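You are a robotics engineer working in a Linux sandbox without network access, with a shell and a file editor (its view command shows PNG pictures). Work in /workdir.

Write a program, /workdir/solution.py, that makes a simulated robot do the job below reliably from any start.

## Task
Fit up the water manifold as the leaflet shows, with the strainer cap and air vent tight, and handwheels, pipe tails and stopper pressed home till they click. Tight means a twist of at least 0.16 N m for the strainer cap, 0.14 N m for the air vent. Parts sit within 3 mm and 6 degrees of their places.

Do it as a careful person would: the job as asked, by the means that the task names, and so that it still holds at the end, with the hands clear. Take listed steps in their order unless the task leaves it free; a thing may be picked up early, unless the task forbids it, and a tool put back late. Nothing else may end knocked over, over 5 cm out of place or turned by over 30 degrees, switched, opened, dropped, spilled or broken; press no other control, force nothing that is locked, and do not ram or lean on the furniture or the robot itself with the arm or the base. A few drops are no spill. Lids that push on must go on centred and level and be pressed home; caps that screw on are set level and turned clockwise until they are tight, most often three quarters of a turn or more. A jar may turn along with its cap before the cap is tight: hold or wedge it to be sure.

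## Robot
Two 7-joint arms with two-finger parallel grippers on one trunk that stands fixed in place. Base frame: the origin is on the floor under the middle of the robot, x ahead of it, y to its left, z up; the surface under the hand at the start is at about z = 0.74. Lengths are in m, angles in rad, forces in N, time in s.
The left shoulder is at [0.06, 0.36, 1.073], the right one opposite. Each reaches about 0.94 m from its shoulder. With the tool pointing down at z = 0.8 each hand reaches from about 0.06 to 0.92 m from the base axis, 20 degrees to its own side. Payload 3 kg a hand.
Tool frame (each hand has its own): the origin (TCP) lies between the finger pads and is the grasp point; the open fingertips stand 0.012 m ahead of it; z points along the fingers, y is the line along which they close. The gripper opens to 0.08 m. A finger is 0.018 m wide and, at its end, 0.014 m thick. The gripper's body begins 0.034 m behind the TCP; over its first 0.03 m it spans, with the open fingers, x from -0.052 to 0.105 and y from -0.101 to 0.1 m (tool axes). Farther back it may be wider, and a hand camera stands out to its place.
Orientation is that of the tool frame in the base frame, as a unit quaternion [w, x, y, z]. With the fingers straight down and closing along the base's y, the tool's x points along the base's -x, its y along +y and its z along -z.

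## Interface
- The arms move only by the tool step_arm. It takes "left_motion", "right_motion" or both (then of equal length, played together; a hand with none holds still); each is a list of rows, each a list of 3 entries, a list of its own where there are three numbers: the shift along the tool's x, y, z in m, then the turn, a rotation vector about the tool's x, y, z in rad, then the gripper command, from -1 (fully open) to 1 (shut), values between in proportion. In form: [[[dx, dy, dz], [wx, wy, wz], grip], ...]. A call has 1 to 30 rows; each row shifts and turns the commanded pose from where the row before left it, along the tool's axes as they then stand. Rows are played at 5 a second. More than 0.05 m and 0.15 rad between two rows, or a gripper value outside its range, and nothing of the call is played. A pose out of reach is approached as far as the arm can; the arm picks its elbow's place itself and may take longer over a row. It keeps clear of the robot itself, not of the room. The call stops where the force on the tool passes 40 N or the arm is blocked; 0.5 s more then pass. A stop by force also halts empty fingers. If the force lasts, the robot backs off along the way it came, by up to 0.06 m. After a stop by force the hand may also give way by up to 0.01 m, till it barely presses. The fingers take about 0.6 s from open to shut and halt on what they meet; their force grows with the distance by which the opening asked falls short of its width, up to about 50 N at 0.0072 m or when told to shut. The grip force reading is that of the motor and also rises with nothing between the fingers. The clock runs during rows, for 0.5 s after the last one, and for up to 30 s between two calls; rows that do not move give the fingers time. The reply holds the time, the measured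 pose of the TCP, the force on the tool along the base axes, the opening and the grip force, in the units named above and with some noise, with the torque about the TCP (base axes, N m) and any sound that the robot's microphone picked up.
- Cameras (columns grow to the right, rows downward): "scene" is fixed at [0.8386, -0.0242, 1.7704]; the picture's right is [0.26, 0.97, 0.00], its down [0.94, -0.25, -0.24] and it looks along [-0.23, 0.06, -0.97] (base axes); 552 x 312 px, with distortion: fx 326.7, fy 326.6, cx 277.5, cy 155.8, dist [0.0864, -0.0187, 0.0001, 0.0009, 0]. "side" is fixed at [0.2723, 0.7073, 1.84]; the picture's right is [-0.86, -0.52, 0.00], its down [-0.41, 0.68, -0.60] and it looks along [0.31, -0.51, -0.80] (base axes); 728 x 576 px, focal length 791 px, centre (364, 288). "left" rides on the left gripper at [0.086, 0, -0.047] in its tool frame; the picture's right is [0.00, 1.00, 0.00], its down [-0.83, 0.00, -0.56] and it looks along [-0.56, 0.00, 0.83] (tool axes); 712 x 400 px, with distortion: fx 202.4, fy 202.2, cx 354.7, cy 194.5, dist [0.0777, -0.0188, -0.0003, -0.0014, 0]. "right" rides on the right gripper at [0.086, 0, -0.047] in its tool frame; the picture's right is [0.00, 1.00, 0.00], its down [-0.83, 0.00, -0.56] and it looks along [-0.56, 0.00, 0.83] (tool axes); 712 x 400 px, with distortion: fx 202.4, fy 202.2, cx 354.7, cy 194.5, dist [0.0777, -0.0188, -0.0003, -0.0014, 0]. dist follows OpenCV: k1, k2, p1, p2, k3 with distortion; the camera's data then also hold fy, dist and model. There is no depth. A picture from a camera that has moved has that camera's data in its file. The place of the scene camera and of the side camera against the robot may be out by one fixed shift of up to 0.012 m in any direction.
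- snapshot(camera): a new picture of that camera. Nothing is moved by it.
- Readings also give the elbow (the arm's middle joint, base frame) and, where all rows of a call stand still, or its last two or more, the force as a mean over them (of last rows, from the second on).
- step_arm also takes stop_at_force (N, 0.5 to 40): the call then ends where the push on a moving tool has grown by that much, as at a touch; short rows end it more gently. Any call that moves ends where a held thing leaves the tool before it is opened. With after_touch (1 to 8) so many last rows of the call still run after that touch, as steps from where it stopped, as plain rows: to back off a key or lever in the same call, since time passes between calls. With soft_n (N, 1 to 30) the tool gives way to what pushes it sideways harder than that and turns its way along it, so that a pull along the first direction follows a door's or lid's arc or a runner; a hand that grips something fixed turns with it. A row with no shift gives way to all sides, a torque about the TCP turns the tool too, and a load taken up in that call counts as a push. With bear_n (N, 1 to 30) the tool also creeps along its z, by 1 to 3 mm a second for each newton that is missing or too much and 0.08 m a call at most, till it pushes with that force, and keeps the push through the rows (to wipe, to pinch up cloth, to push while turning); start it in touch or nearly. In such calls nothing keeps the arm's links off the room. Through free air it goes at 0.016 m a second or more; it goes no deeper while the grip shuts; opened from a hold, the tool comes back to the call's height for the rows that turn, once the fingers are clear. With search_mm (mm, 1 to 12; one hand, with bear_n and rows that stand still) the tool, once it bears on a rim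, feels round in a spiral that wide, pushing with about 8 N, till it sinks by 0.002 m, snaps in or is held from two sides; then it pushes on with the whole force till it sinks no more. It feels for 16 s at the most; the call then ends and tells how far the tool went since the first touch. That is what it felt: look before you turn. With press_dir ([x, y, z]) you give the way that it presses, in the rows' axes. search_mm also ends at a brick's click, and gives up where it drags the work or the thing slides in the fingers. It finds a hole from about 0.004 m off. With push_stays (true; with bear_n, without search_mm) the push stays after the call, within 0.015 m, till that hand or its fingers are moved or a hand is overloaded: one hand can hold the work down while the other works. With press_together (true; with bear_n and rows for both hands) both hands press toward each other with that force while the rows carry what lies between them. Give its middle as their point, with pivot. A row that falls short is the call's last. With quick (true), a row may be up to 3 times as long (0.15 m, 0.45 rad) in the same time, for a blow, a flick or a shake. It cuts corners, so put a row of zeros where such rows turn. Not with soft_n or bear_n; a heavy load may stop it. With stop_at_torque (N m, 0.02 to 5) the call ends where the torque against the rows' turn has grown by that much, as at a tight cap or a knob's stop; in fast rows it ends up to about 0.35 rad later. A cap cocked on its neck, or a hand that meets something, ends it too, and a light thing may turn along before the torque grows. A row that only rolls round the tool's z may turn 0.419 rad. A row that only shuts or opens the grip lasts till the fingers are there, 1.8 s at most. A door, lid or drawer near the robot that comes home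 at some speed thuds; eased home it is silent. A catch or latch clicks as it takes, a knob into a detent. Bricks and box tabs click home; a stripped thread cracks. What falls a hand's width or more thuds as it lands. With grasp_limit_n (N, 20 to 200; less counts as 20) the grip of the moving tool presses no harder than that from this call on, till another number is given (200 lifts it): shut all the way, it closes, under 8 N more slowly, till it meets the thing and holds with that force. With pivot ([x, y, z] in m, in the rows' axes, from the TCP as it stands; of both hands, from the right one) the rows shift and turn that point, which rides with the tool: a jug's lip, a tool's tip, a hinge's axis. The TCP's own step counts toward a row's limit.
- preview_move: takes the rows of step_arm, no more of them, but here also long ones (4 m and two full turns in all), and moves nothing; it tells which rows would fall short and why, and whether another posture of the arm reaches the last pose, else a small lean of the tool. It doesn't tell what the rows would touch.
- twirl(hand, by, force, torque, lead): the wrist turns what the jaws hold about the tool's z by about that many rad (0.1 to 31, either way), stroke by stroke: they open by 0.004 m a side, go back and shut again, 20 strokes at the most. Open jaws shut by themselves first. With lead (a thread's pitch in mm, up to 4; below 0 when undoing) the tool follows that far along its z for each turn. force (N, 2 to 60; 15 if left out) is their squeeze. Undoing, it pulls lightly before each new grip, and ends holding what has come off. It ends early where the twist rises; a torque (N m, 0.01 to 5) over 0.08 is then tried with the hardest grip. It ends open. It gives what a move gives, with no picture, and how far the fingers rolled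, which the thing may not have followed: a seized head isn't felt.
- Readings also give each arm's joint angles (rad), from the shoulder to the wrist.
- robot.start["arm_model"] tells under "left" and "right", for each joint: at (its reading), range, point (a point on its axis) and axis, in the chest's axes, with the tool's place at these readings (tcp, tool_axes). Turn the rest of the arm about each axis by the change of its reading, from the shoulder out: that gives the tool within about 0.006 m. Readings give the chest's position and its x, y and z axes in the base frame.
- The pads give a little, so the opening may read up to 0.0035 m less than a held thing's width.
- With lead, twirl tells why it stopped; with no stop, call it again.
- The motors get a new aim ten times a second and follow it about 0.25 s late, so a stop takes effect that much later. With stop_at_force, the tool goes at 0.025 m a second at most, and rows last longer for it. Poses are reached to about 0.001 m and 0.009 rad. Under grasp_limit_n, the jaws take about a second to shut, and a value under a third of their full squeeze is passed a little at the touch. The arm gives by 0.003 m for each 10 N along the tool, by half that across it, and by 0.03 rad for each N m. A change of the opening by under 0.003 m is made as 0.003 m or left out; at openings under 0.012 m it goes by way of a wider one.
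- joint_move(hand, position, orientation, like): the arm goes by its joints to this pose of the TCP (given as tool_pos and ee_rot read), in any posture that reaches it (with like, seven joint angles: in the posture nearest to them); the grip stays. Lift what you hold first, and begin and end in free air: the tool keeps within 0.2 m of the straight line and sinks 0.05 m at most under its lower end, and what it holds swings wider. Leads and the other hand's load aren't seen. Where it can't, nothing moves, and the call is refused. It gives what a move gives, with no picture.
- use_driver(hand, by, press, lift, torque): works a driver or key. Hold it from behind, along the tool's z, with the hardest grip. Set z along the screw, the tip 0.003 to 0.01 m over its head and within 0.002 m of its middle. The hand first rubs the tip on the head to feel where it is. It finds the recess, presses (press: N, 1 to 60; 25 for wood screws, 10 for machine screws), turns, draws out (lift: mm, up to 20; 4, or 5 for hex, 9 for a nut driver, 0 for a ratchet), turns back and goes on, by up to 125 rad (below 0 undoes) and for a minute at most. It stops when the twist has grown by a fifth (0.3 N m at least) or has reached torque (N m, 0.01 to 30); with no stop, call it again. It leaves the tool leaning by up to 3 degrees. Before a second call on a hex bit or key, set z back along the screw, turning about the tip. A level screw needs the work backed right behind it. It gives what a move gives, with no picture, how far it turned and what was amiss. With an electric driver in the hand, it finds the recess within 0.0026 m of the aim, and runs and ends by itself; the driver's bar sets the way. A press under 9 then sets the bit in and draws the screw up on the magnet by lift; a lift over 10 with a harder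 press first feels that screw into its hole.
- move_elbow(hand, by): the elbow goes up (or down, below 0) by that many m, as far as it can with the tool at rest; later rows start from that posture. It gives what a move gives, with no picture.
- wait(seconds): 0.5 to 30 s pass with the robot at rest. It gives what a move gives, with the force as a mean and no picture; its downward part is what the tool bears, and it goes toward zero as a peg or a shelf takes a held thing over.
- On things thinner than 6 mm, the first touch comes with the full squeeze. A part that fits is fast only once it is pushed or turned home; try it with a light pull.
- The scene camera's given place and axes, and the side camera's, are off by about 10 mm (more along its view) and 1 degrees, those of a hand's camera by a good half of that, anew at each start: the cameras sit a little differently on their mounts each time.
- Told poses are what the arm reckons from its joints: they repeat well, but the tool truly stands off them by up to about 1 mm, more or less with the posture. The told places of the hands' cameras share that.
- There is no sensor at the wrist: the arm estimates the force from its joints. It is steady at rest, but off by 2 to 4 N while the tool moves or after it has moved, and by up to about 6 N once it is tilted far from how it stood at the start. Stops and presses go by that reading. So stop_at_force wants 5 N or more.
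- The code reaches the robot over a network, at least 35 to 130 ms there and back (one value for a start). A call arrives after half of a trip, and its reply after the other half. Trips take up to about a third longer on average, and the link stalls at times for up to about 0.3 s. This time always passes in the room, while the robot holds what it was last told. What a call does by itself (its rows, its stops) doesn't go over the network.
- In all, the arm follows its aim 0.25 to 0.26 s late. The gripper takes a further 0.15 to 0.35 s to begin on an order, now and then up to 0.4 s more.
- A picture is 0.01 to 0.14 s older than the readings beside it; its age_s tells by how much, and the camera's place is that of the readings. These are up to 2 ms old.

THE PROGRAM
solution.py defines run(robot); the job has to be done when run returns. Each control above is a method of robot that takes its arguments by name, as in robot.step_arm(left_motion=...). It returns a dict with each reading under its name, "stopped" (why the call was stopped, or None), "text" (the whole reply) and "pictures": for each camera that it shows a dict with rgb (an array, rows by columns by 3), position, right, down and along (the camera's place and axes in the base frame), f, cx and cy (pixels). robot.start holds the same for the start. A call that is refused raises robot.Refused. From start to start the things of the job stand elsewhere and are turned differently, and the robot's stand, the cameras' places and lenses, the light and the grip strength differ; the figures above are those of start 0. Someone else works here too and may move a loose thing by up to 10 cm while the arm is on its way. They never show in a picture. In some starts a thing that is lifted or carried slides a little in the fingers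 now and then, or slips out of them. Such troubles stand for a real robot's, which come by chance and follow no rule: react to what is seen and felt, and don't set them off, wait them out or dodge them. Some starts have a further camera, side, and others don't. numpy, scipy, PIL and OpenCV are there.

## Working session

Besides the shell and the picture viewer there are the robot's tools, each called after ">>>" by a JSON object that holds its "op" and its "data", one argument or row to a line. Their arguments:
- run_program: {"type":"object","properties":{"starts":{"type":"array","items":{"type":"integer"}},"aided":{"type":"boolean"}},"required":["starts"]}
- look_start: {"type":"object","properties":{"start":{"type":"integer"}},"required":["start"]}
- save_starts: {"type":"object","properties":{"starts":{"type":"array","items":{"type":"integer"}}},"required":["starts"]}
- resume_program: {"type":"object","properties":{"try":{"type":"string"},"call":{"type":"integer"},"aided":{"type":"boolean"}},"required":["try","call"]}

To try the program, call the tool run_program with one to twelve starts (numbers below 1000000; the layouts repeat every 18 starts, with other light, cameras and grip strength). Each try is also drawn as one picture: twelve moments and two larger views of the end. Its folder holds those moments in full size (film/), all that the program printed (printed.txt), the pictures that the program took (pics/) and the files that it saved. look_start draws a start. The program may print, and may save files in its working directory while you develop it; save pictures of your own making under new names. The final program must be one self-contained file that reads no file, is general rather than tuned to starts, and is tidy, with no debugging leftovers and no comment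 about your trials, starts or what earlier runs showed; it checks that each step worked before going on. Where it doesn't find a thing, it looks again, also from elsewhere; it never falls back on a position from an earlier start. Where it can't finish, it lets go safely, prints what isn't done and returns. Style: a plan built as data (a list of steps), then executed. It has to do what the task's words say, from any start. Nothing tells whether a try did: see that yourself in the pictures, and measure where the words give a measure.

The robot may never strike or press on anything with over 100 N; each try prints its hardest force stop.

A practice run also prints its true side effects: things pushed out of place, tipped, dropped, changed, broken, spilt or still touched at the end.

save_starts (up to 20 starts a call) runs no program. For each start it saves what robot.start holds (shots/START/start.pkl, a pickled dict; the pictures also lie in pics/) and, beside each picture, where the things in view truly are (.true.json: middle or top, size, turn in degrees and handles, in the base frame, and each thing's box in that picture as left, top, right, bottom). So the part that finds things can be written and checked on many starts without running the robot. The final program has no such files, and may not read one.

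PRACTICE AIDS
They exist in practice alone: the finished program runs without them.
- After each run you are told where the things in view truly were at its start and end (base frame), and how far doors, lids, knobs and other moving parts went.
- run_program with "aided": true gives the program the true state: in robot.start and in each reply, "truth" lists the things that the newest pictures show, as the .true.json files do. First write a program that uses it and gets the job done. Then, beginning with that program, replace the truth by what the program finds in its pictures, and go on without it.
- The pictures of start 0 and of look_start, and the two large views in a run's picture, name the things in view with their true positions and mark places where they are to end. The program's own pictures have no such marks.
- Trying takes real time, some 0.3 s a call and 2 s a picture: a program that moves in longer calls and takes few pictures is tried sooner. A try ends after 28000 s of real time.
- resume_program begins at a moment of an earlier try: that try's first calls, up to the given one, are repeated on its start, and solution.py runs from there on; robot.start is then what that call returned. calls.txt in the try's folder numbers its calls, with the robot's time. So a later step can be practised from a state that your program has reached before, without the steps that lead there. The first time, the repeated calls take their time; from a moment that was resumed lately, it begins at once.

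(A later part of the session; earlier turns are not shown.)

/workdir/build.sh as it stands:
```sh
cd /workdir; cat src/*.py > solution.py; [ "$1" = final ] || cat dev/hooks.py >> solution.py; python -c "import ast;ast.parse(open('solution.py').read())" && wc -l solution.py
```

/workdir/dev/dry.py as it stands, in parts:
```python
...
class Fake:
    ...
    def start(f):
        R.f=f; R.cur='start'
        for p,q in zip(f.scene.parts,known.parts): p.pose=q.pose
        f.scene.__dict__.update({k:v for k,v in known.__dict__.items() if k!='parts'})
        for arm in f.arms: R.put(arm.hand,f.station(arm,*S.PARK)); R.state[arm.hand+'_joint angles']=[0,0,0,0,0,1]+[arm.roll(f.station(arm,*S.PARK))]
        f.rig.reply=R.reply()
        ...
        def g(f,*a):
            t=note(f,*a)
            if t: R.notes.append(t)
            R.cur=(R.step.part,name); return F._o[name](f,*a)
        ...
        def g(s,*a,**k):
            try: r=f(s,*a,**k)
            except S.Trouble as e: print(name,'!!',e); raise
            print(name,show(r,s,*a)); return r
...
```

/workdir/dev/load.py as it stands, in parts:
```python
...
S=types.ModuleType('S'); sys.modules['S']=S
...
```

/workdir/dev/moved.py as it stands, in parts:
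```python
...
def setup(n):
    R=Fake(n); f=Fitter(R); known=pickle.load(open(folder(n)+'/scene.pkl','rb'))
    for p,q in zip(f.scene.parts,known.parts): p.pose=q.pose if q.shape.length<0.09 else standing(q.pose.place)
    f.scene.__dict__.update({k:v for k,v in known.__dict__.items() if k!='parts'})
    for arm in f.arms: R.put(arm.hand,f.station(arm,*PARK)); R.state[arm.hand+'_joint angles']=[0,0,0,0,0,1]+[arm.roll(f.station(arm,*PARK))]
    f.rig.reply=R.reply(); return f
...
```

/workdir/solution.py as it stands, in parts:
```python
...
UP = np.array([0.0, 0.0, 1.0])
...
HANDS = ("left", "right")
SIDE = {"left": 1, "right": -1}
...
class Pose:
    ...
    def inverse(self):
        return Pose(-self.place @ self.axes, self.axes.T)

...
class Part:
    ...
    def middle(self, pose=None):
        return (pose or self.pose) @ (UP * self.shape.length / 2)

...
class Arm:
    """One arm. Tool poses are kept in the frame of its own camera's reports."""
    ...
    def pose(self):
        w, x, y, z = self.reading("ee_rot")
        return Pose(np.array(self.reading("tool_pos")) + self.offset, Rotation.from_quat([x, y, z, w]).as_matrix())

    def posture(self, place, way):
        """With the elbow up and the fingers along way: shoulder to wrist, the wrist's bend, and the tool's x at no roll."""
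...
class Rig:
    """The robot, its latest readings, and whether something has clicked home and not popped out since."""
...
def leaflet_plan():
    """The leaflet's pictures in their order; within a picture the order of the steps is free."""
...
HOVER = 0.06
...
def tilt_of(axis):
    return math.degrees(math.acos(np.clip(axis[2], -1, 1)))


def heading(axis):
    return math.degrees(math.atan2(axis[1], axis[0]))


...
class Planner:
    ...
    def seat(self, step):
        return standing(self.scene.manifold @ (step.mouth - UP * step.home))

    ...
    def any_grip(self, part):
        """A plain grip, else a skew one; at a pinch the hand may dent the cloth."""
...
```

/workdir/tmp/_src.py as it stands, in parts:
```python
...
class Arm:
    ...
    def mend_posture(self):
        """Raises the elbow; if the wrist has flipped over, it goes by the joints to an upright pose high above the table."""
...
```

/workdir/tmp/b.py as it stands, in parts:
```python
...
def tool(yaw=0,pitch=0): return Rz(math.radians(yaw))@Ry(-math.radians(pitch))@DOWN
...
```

```bash
cd /workdir/dev && export OMP_NUM_THREADS=1 OPENBLAS_NUM_THREADS=1; (python dry.py 24 25 26 32 > ../tmp/o1 2>&1 & python dry.py 33 34 35 > ../tmp/o2 2>&1; wait); cat ../tmp/o1 ../tmp/o2 | grep -v "is fitted up" | cut -c1-330 | head -20
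cd /workdir; bash build.sh final && cat >> solution.py <<'E'
def run(robot):
    import pickle,glob
    class R:
        Refused=robot.Refused
        def __getattr__(s,n): return getattr(robot,n)
    r=R(); r.start=dict(robot.start); r.start.setdefault('arm_model',{h:{'point':[[0.06,SIDE[h]*0.36,0]]} for h in HANDS})
    rig=Rig(r); arm=Arm(rig,'right'); arm.grip=1.0; arm.first_posture=[0.258, 0.333, 0.086, 1.714, -0.031, 1.094, 0.354]
    call=rig.call
    def c(*a,**k):
        x=call(*a,**k); print(a,x['right_tool_pos'],x['right_joint angles'],x['right_opening']); return x
    rig.call=c
    arm.mend_posture()
E
```

```text
6 |s:L|sc:L|av:L8hpR|bh:LhpR|gh:L|yh:L10|bh:L10|bpt:R|gpt:R1|s:R19(4)hpL|ypt:R1 rows 1369 looks 30 91s moved 0 
7 |s:L|sc:L|av:L8hpR|bh:R|gh:L|yh:L10|bh:L20|bpt:R|gpt:R|ypt:R1|s:RpR8hpR rows 1345 looks 33 96s moved 20 {(('air vent', 'draw_near'), 'hand'): -2.4}
8 |s:L|sc:R|av:LpLhpR|bh:L|gh:L10|yh:L20|bh:R|bpt:R5|gpt:R|s:R20pR8hpR|ypt:R rows 1475 looks 34 93s moved 0 
14 |s:L|sc:L|av:LpLhpR|bh:L20|gh:L|bh:L10|yh:L30(5)pLhpR|bpt:R2|gpt:R|s:R12hpR|ypt:R1 rows 1510 looks 35 106s moved 0 
15 |s:L10|sc:LpR|av:L1hpL|bh:L|gh:L|yh:L|bh:L|bpt:R1|gpt:R1|s:R9hpL|ypt:R1 rows 1355 looks 30 104s moved 0 
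16 |s:L10|sc:LpR|av:L1hpL|bh:R|gh:L|yh:L20pLhpR|bh:L|bpt:R1|gpt:R11|s:RhpL|ypt:R20 rows 1587 looks 34 105s moved 0 
Setback: the fingers cannot get at the blue handwheel; trying again.
Setback: the fingers cannot get at the blue handwheel; trying again.
Setback: the fingers cannot get at the blue handwheel; trying again.
Setback: the fingers cannot get at the blue handwheel; trying again.
Setback: the fingers cannot get at the blue handwheel; trying again.
Setback: the fingers cannot get at the blue handwheel; trying again.
Stopping: the fingers cannot get at the blue handwheel.
Not fitted: stopper, blue handwheel, blue pipe tail, green pipe tail, yellow pipe tail.
17 |s:L20|sc:LpR|av:L10pRhpL|gh:L|yh:L20|bh:L|bh:SURVEY|bh:SURVEY|bh:SURVEY|bh:SURVEY|bh:SURVEY|bh:SURVEY|bh: rows 853 looks 22 139s moved 33 {(('strainer cap', 'draw_near'), 'hand'): -6.2}
1836 solution.py
```

>>> {"op": "resume_program", "data": {
  "try": "020_start65",
  "call": 268
}}

```text
start 65: the program crashed; ended at 753 s after 13 calls; force stops 0; side effects: manifold pipe black is still touched; picture: runs/022_start65/film.png
truly, at the start (base frame, m): water manifold middle [0.711, -0.053, 0.776], turned -91.0 degrees; strainer middle [0.77, 0.315, 0.776], turned -90.0 degrees; strainer cap middle [0.77, 0.245, 0.763], turned -90.0 degrees; air vent middle [0.869, 0.144, 0.754], turned 121.0 degrees; handwheel middle [0.61, 0.193, 0.761], turned -99.0 degrees; pipe tail middle [0.68, -0.484, 0.798], turned -96.0 degrees; handwheel middle [0.695, 0.31, 0.761], turned -90.0 degrees; pipe tail middle [0.614, -0.346, 0.798], turned -96.0 degrees; handwheel middle [0.668, 0.396, 0.753], turned -58.0 degrees; pipe tail middle [0.694, -0.355, 0.798], turned -96.0 degrees;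 handwheel middle [0.711, 0.233, 0.761], turned -167.0 degrees; blanking stopper middle [0.655, -0.413, 0.759], turned -85.0 degrees; valve parts board middle [0.705, 0.25, 0.744], turned -90.0 degrees; pipe board middle [0.687, -0.414, 0.752], turned -96.0 degrees
truly, at the end (base frame, m): water manifold middle [0.71, -0.053, 0.776], turned -91.0 degrees; strainer cap middle [0.747, 0.067, 0.812], turned -91.0 degrees; air vent middle [0.744, -0.178, 0.822], turned -22.0 degrees; handwheel middle [0.746, 0.015, 0.816], turned -151.0 degrees; pipe tail middle [0.676, 0.015, 0.834], turned -99.0 degrees; handwheel middle [0.745, -0.033, 0.816], turned -50.0 degrees; pipe tail middle [0.675, -0.033, 0.834], turned -62.0 degrees; handwheel middle [0.745, -0.081, 0.816], turned -40.0 degrees; pipe tail middle [0.694, -0.355, 0.798], turned -96.0 degrees; handwheel middle [0.744, -0.129, 0.816], turned -129.0 degrees; blanking stopper middle [0.706, -0.441, 0.937], turned -61.0 degrees; pipe board middle [0.687, -0.414, 0.752], turned -96.0 degrees; orange work t-shirt middle [0.662, -0.669, 0.784], its own corners (two of the hem, then the upper outer ends) [[0.67, -0.762, 0.743], [0.644, -0.658, 0.742], [0.791, -0.749, 0.752], [0.603, -0.737, 0.741]], the middle of its top edge [0.694, -0.558, 0.745], 12% lying open; leaflet middle [0.948, -0.087, 0.873], turned -91.0 degrees
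('step_arm',) [0.7154, -0.4402, 0.832] [0.014, 0.902, -0.237, 1.29, -2.859, -0.576, 0.37] 0.04
('step_arm',) [0.7133, -0.4403, 0.851] [0.017, 0.853, -0.241, 1.328, -2.854, -0.574, 0.36] 0.04
('step_arm',) [0.7121, -0.4402, 0.8617] [0.024, 0.827, -0.248, 1.347, -2.854, -0.574, 0.358] 0.04
('step_arm',) [0.7104, -0.4394, 0.8718] [0.031, 0.799, -0.255, 1.37, -2.852, -0.572, 0.356] 0.04
('step_arm',) [0.7093, -0.4395, 0.881] [0.038, 0.777, -0.26, 1.386, -2.852, -0.571, 0.354] 0.04
('step_arm',) [0.708, -0.4398, 0.8904] [0.042, 0.754, -0.265, 1.401, -2.852, -0.571, 0.351] 0.04
('step_arm',) [0.7073, -0.4396, 0.8992] [0.049, 0.731, -0.272, 1.417, -2.852, -0.569, 0.351] 0.04
('step_arm',) [0.7057, -0.4396, 0.9083] [0.045, 0.709, -0.271, 1.433, -2.847, -0.569, 0.342] 0.04
('step_arm',) [0.7044, -0.4393, 0.9172] [0.054, 0.688, -0.279, 1.445, -2.848, -0.571, 0.344] 0.04
('step_arm',) [0.7032, -0.4391, 0.9267] [0.061, 0.667, -0.286, 1.456, -2.85, -0.571, 0.342] 0.04
('step_arm',) [0.7023, -0.4388, 0.9356] [0.068, 0.648, -0.293, 1.468, -2.85, -0.572, 0.344] 0.04
('step_arm',) [0.701, -0.4395, 0.9446] [0.073, 0.627, -0.3, 1.478, -2.852, -0.572, 0.34] 0.04
Traceback (most recent call last):
  File "solution.py", line 1848, in run
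    arm.mend_posture()
    ~~~~~~~~~~~~~~~~^^
  File "solution.py", line 1077, in mend_posture
    self.rig.call("joint_move", hand=self.hand, position=[0.55, self.side * 0.36, 1.08], orientation=[0, 0, 1, 0], like=self.first_posture)
    ~~~~~~~~~~~~~^^^^^^^^^^^^^^^^^^^^^^^^^^^^^^^^^^^^^^^^^^^^^^^^^^^^^^^^^^^^^^^^^^^^^^^^^^^^^^^^^^^^^^^^^^^^^^^^^^^^^^^^^^^^^^^^^^^^^^^^^^
  File "solution.py", line 1846, in c
    x=call(*a,**k); print(a,x['right_tool_pos'],x['right_joint angles'],x['right_opening']); return x
  File "solution.py", line 1137, in call
    raise Trouble(f"{control} was refused: {refusal}") from None
<run_path>.Trouble: joint_move was refused: it found no way there; nothing moved
```

```bash
cd /workdir/dev && cat > x.py <<'E'
from load import *
from moved import setup
from S import *
f=setup(35)
for ss in leaflet_plan()[:3]:
    for st in ss:
        if st.part!='blue handwheel': p=f.parts[st.part]; p.pose=f.planner.seat(st)
p=f.parts['blue handwheel']; print(p.middle(),p.pose.axis,f.scene.leaflet.inverse()@p.middle())
def show(g): print(g and (round(g.cost,1),g.arm.hand,g.tool.place,round(heading(-g.tool.axes[:,0])),round(tilt_of(-g.tool.axis)),round(g.width,3),round(g.opening,3),'bend',round(g.arm.posture(g.tool.place,g.tool.axis)[1],2),round(g.arm.posture(g.tool.place+HOVER*UP,g.tool.axis)[1],2),round(np.linalg.norm(g.arm.posture(g.tool.place,g.tool.axis)[0]),3)))
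for b in (0.2,0.3,0.35,0.4):
    S.LEAST_BEND=b; show(f.planner.any_grip(p))
E
python x.py
cd /workdir; bash build.sh final && cat >> solution.py <<'E'
def run(robot):
    q=[0.258, 0.333, 0.086, 1.714, -0.031, 1.094, 0.354]
    s=robot.start
    for pos,rot,like in [([0.7,-0.44,1.1],[0,0,1,0],q),([0.6,-0.44,1.15],[0,0,1,0],q),([0.7,-0.44,1.0],s['right_ee_rot'],q),([0.7,-0.44,1.1],s['right_ee_rot'],q),([0.55,-0.36,1.08],[0,0,1,0],None),([0.7,-0.44,1.05],[0,1,0,0],q)]:
        try:
            x=robot.joint_move(hand='right',position=pos,orientation=rot,**({'like':like} if like else {})); print(pos,rot,x['right_tool_pos'],x['right_joint angles'])
            if x['right_joint angles'][5]>0: break
        except robot.Refused as e: print(pos,rot,e)
E
```

```text
[0.942 0.291 0.753] [0. 0. 1.] [-0.045  0.291  0.013]
(np.float64(8.5), 'left', array([0.938, 0.291, 0.768]), 180, 40, np.float64(0.032), np.float64(0.048), 'bend', 0.23, 0.23, np.float64(0.71))
None
None
None
1836 solution.py
```

>>> {"op": "resume_program", "data": {
  "try": "020_start65",
  "call": 296
}}

```text
start 65: the program ran to its end; ended at 779 s after 1 calls; force stops 0; side effects: none; picture: runs/023_start65/film.png
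truly, at the start (base frame, m): water manifold middle [0.711, -0.053, 0.776], turned -91.0 degrees; strainer middle [0.77, 0.315, 0.776], turned -90.0 degrees; strainer cap middle [0.77, 0.245, 0.763], turned -90.0 degrees; air vent middle [0.869, 0.144, 0.754], turned 121.0 degrees; handwheel middle [0.61, 0.193, 0.761], turned -99.0 degrees; pipe tail middle [0.68, -0.484, 0.798], turned -96.0 degrees; handwheel middle [0.695, 0.31, 0.761], turned -90.0 degrees; pipe tail middle [0.614, -0.346, 0.798], turned -96.0 degrees; handwheel middle [0.668, 0.396, 0.753], turned -58.0 degrees; pipe tail middle [0.694, -0.355, 0.798], turned -96.0 degrees; handwheel middle [0.711, 0.233, 0.761], turned -167.0 degrees; blanking stopper middle [0.655, -0.413, 0.759], turned -85.0 degrees; valve parts board middle [0.705, 0.25, 0.744], turned -90.0 degrees; pipe board middle [0.687, -0.414, 0.752], turned -96.0 degrees
truly, at the end (base frame, m): water manifold middle [0.71, -0.053, 0.776], turned -91.0 degrees; strainer cap middle [0.747, 0.067, 0.812], turned -91.0 degrees; air vent middle [0.744, -0.178, 0.822], turned -22.0 degrees; handwheel middle [0.746, 0.015, 0.816], turned -151.0 degrees; pipe tail middle [0.676, 0.015, 0.834], turned -99.0 degrees; handwheel middle [0.745, -0.033, 0.816], turned -50.0 degrees; pipe tail middle [0.675, -0.033, 0.834], turned -62.0 degrees; handwheel middle [0.745, -0.081, 0.816], turned -40.0 degrees; pipe tail middle [0.691, -0.359, 0.798], turned -96.0 degrees; handwheel middle [0.744, -0.129, 0.816], turned -129.0 degrees; blanking stopper middle [0.716, -0.444, 0.759], turned -40.0 degrees; pipe board middle [0.685, -0.418, 0.752], turned -96.0 degrees; orange work t-shirt middle [0.662, -0.669, 0.784], its own corners (two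 of the hem, then the upper outer ends) [[0.67, -0.762, 0.743], [0.644, -0.658, 0.742], [0.791, -0.749, 0.752], [0.603, -0.737, 0.741]], the middle of its top edge [0.694, -0.558, 0.745], 12% lying open
[0.7, -0.44, 1.1] [0, 0, 1, 0] [0.6998, -0.4401, 1.0998] [-0.147, 0.281, 0.024, 1.62, -0.005, 1.241, -0.117]
```

```bash
cd /workdir; wc -l src/*.py; cat build.sh; cat src/f_arm.py
```

```text
   60 src/a_geom.py
  253 src/b_view.py
  216 src/c_shapes.py
  269 src/d_things.py
  152 src/e_scene.py
  191 src/f_arm.py
  695 src/g_job.py
 1836 total
cd /workdir; cat src/*.py > solution.py; [ "$1" = final ] || cat dev/hooks.py >> solution.py; python -c "import ast;ast.parse(open('solution.py').read())" && wc -l solution.py


# ---------------------------------------------------------------- the arms

UPPER_ARM, FOREARM, FOREARM_KINK, WRIST_OFFSET, HAND_LENGTH = 0.3266, 0.3928, 0.2117, 0.088, 0.207
FULL_STRETCH, LEAST_BEND = 0.715, 0.4
ROLL_RANGE = (-3.35, 1.8)
HAND = [((-0.021, -0.103, -0.105), (0.021, 0.103, -0.034)), ((-0.054, -0.02, -0.085), (0, 0.02, -0.042)),
        ((0, -0.018, -0.1), (0.112, 0.018, -0.044)), ((-0.047, -0.047, -0.3), (0.047, 0.047, -0.1)),
        ((-0.08, -0.08, -0.155), (0, 0.08, -0.105))]


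def hand_boxes(opening):
    return np.array(finger_boxes(opening) + HAND)


def box_points(boxes, spacing=1.0):
    return np.vstack([grid(*(np.linspace(a, b, 2 + int((b - a) / spacing)) for a, b in zip(*box))).reshape(-1, 3) for box in boxes])


def gap(boxes, points):
    """The least distance from the points to the boxes; below zero if one lies inside."""
    near = points[np.all((points > boxes[:, 0].min(0) - 0.03) & (points < boxes[:, 1].max(0) + 0.03), axis=1)]
    return np.maximum(boxes[:, :1] - near, near - boxes[:, 1:]).max(2).min(initial=0.03)


def angle_between(first, second):
    return float(np.linalg.norm(turn_vector(first.axes.T @ second.axes)))


def straight(start, end, stride=0.03):
    """Poses, a row apart, on the straight line to a pose that is turned little from the start."""
    spin = turn_vector(start.axes.T @ end.axes)
    count = 1 + int(max(np.linalg.norm(end.place - start.place) / stride, np.linalg.norm(spin) / 0.145))
    return [Pose(start.place + share * (end.place - start.place), start.axes @ turn(share * spin)) for share in np.arange(1, count + 1) / count]


def joined(poses):
    """The poses after the first, with further ones wherever two lie more than a row apart."""
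    return [pose for start, end in zip(poses, poses[1:]) for pose in straight(start, end, 0.048)]


class Arm:
    """One arm. Tool poses are kept in the frame of its own camera's reports."""

    def __init__(self, rig, hand):
        self.rig, self.hand, self.side = rig, hand, SIDE[hand]
        start = rig.reply
        self.shoulder = np.array(start["chest position"]) + start["arm_model"][hand]["point"][0]
        self.first_posture = list(self.reading("joint angles"))
        self.camera = Camera()
        self.offset = np.zeros(3)
        self.grip = 1 - self.opening / 0.04
        self.held = self.hold = self.width = None

    def reading(self, name):
        return self.rig.reply[f"{self.hand}_{name}"]

    @property
    def opening(self):
        return min(0.08, max(0.0, float(self.reading("opening"))))

    @property
    def pose(self):
        w, x, y, z = self.reading("ee_rot")
        return Pose(np.array(self.reading("tool_pos")) + self.offset, Rotation.from_quat([x, y, z, w]).as_matrix())

    def posture(self, place, way):
        """With the elbow up and the fingers along way: shoulder to wrist, the wrist's bend, and the tool's x at no roll."""
        hub = place - HAND_LENGTH * way
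        forearm = unit(hub - self.shoulder)
        for _ in range(4):
            back = unit(way * (forearm @ way) - forearm)
            line = hub + WRIST_OFFSET * back - self.shoulder
            stretch = math.sqrt(line @ line)
            dip = math.acos(min(1, (stretch ** 2 + FOREARM ** 2 - UPPER_ARM ** 2) / (2 * stretch * FOREARM))) + FOREARM_KINK
            forearm = math.cos(dip) * line / stretch - math.sin(dip) * unit(UP - line * line[2] / stretch ** 2)
        return line, math.acos(np.clip(forearm @ way, -1, 1)), back

    def roll(self, pose, back=None, near=sum(ROLL_RANGE) / 2):
        back = self.posture(pose.place, pose.axis)[2] if back is None else back
        angle = self.side * math.atan2(back @ pose.axes[:, 1], back @ pose.axes[:, 0])
        return (angle - near + math.pi) % (2 * math.pi) - math.pi + near

    def strain(self, pose):
        """0 for a pose that the arm takes with ease, more near its limits, infinite beyond them."""
        line, bend, back = self.posture(pose.place, pose.axis)
        stretch, roll = np.linalg.norm(line), self.roll(pose, back)
        spare = min(roll - ROLL_RANGE[0], ROLL_RANGE[1] - roll)
        if not 0.3 < stretch < FULL_STRETCH or spare < 0 or not LEAST_BEND < bend < 2.5:
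            return math.inf
        return (max(0, stretch - 0.675) / 0.025) ** 2 + max(0, 0.5 - spare) + 5 * max(0, 0.6 - bend)

    def wrist_clears(self, pose, obstacles):
        over = obstacles - (self.shoulder + self.posture(pose.place, pose.axis)[0])
        return not np.any((over[:, 2] > -0.075) & (np.hypot(over[:, 0], over[:, 1]) < 0.14))

    def eased(self, pose):
        """The nearest pose at which the wrist is not straight and the arm not overstretched."""
        while self.posture(pose.place, pose.axis)[1] < LEAST_BEND and pose.axis[2] > -0.999:
            pose = Pose(pose.place, turn(0.02 * unit(np.cross(UP, pose.axis))) @ pose.axes)
        line = self.posture(pose.place, pose.axis)[0]
        return pose.shifted(-unit(line) * max(0.0, np.linalg.norm(line) - FULL_STRETCH))

    def path(self, start, end, stride=0.04):
        """Poses from start to end, a row apart, along which the last joint turns evenly and stays in its range."""
        rolls = self.roll(start, near=self.reading("joint angles")[6]), self.roll(end)
        swing = np.cross(start.axis, end.axis)
        swing = unit(swing) * math.atan2(np.linalg.norm(swing), start.axis @ end.axis)
        count = 1 + int(max(np.linalg.norm(end.place - start.place) / stride, abs(rolls[1] - rolls[0]) / 0.11, np.linalg.norm(swing) / 0.11))
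        poses = []
        for share in np.arange(1, count) / count:
            pose = self.eased(Pose(start.place + share * (end.place - start.place), turn(share * swing) @ start.axes))
            back = self.posture(pose.place, pose.axis)[2]
            poses.append(Pose(pose.place, frame(pose.axis, turn(-self.side * pose.axis * np.interp(share, (0, 1), rolls)) @ back)))
        return joined([start] + poses + [end])

    def mend_posture(self):
        """Raises the elbow; if the wrist has flipped over, it goes by the joints to an upright pose high above the table."""
        angles = self.reading("joint angles")
        if abs(angles[4]) < 2.3 and angles[5] > 0:
            self.rig.call("move_elbow", hand=self.hand, by=0.3)
            return
        for _ in range(12):
            if self.pose.place[2] < 0.94:
                self.shift(0.04 * UP)
        self.rig.call("joint_move", hand=self.hand, position=[0.55, self.side * 0.36, 1.08], orientation=[0, 0, 1, 0], like=self.first_posture)

    def step(self, rows, **options):
        reply = self.rig.call("step_arm", **{f"{self.hand}_motion": [[list(map(float, shift)), list(map(float, spin)), self.grip]
                                                                     for shift, spin in rows]}, **options)
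        self.check_grip()
        return reply

    def check_grip(self):
        if self.held and self.opening < self.width - 8 * MM:
            part, self.held = self.held, None
            part.pose = None
            raise Trouble(f"the {part.name} is no longer between the fingers")

    def play(self, poses, **options):
        """Goes through the poses; tells why it stopped short, or None."""
        rows = [((b.place - a.place) @ a.axes, turn_vector(a.axes.T @ b.axes)) for a, b in zip([self.pose] + poses, poses)]
        rows.append((np.zeros(3), np.zeros(3)))
        for first in range(0, len(rows), 30):
            stopped = self.step(rows[first:first + 30], **options)["stopped"]
            if stopped:
                return stopped
        return None

    def line(self, end, stride=0.03, **options):
        return self.play(straight(self.pose, end, stride), **options)

    def shift(self, by, **options):
        return self.line(self.pose.shifted(by), **options)

    def rest(self, rows=2, **options):
        return self.step([(np.zeros(3), np.zeros(3))] * rows, **options)

    def open(self, width):
        self.held = None
        self.grip = float(np.clip(1 - width / 0.04, -1, 1))
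        self.rest(1)

    def shut(self, width):
        """Shuts the fingers; tells whether they met something of about this width."""
        self.grip = 1.0
        self.rest(1)
        return -4.5 * MM < self.opening - width < 2.5 * MM

    def look(self):
        view = View(self.rig.robot.snapshot(camera=self.hand)["pictures"][self.hand], self.camera, self.opening)
        self.offset = view.tool_place - self.reading("tool_pos")
        return view


class Rig:
    """The robot, its latest readings, and whether something has clicked home and not popped out since."""

    def __init__(self, robot):
        self.robot, self.reply, self.clicked = robot, robot.start, False

    def call(self, control, **arguments):
        try:
            self.reply = getattr(self.robot, control)(**arguments)
        except self.robot.Refused as refusal:
            raise Trouble(f"{control} was refused: {refusal}") from None
        heard = " ".join(line for line in self.reply["text"].splitlines() if line.startswith("heard"))
        for sound in re.findall("snap|click|pop", heard):
            self.clicked = sound != "pop"
        return self.reply
```

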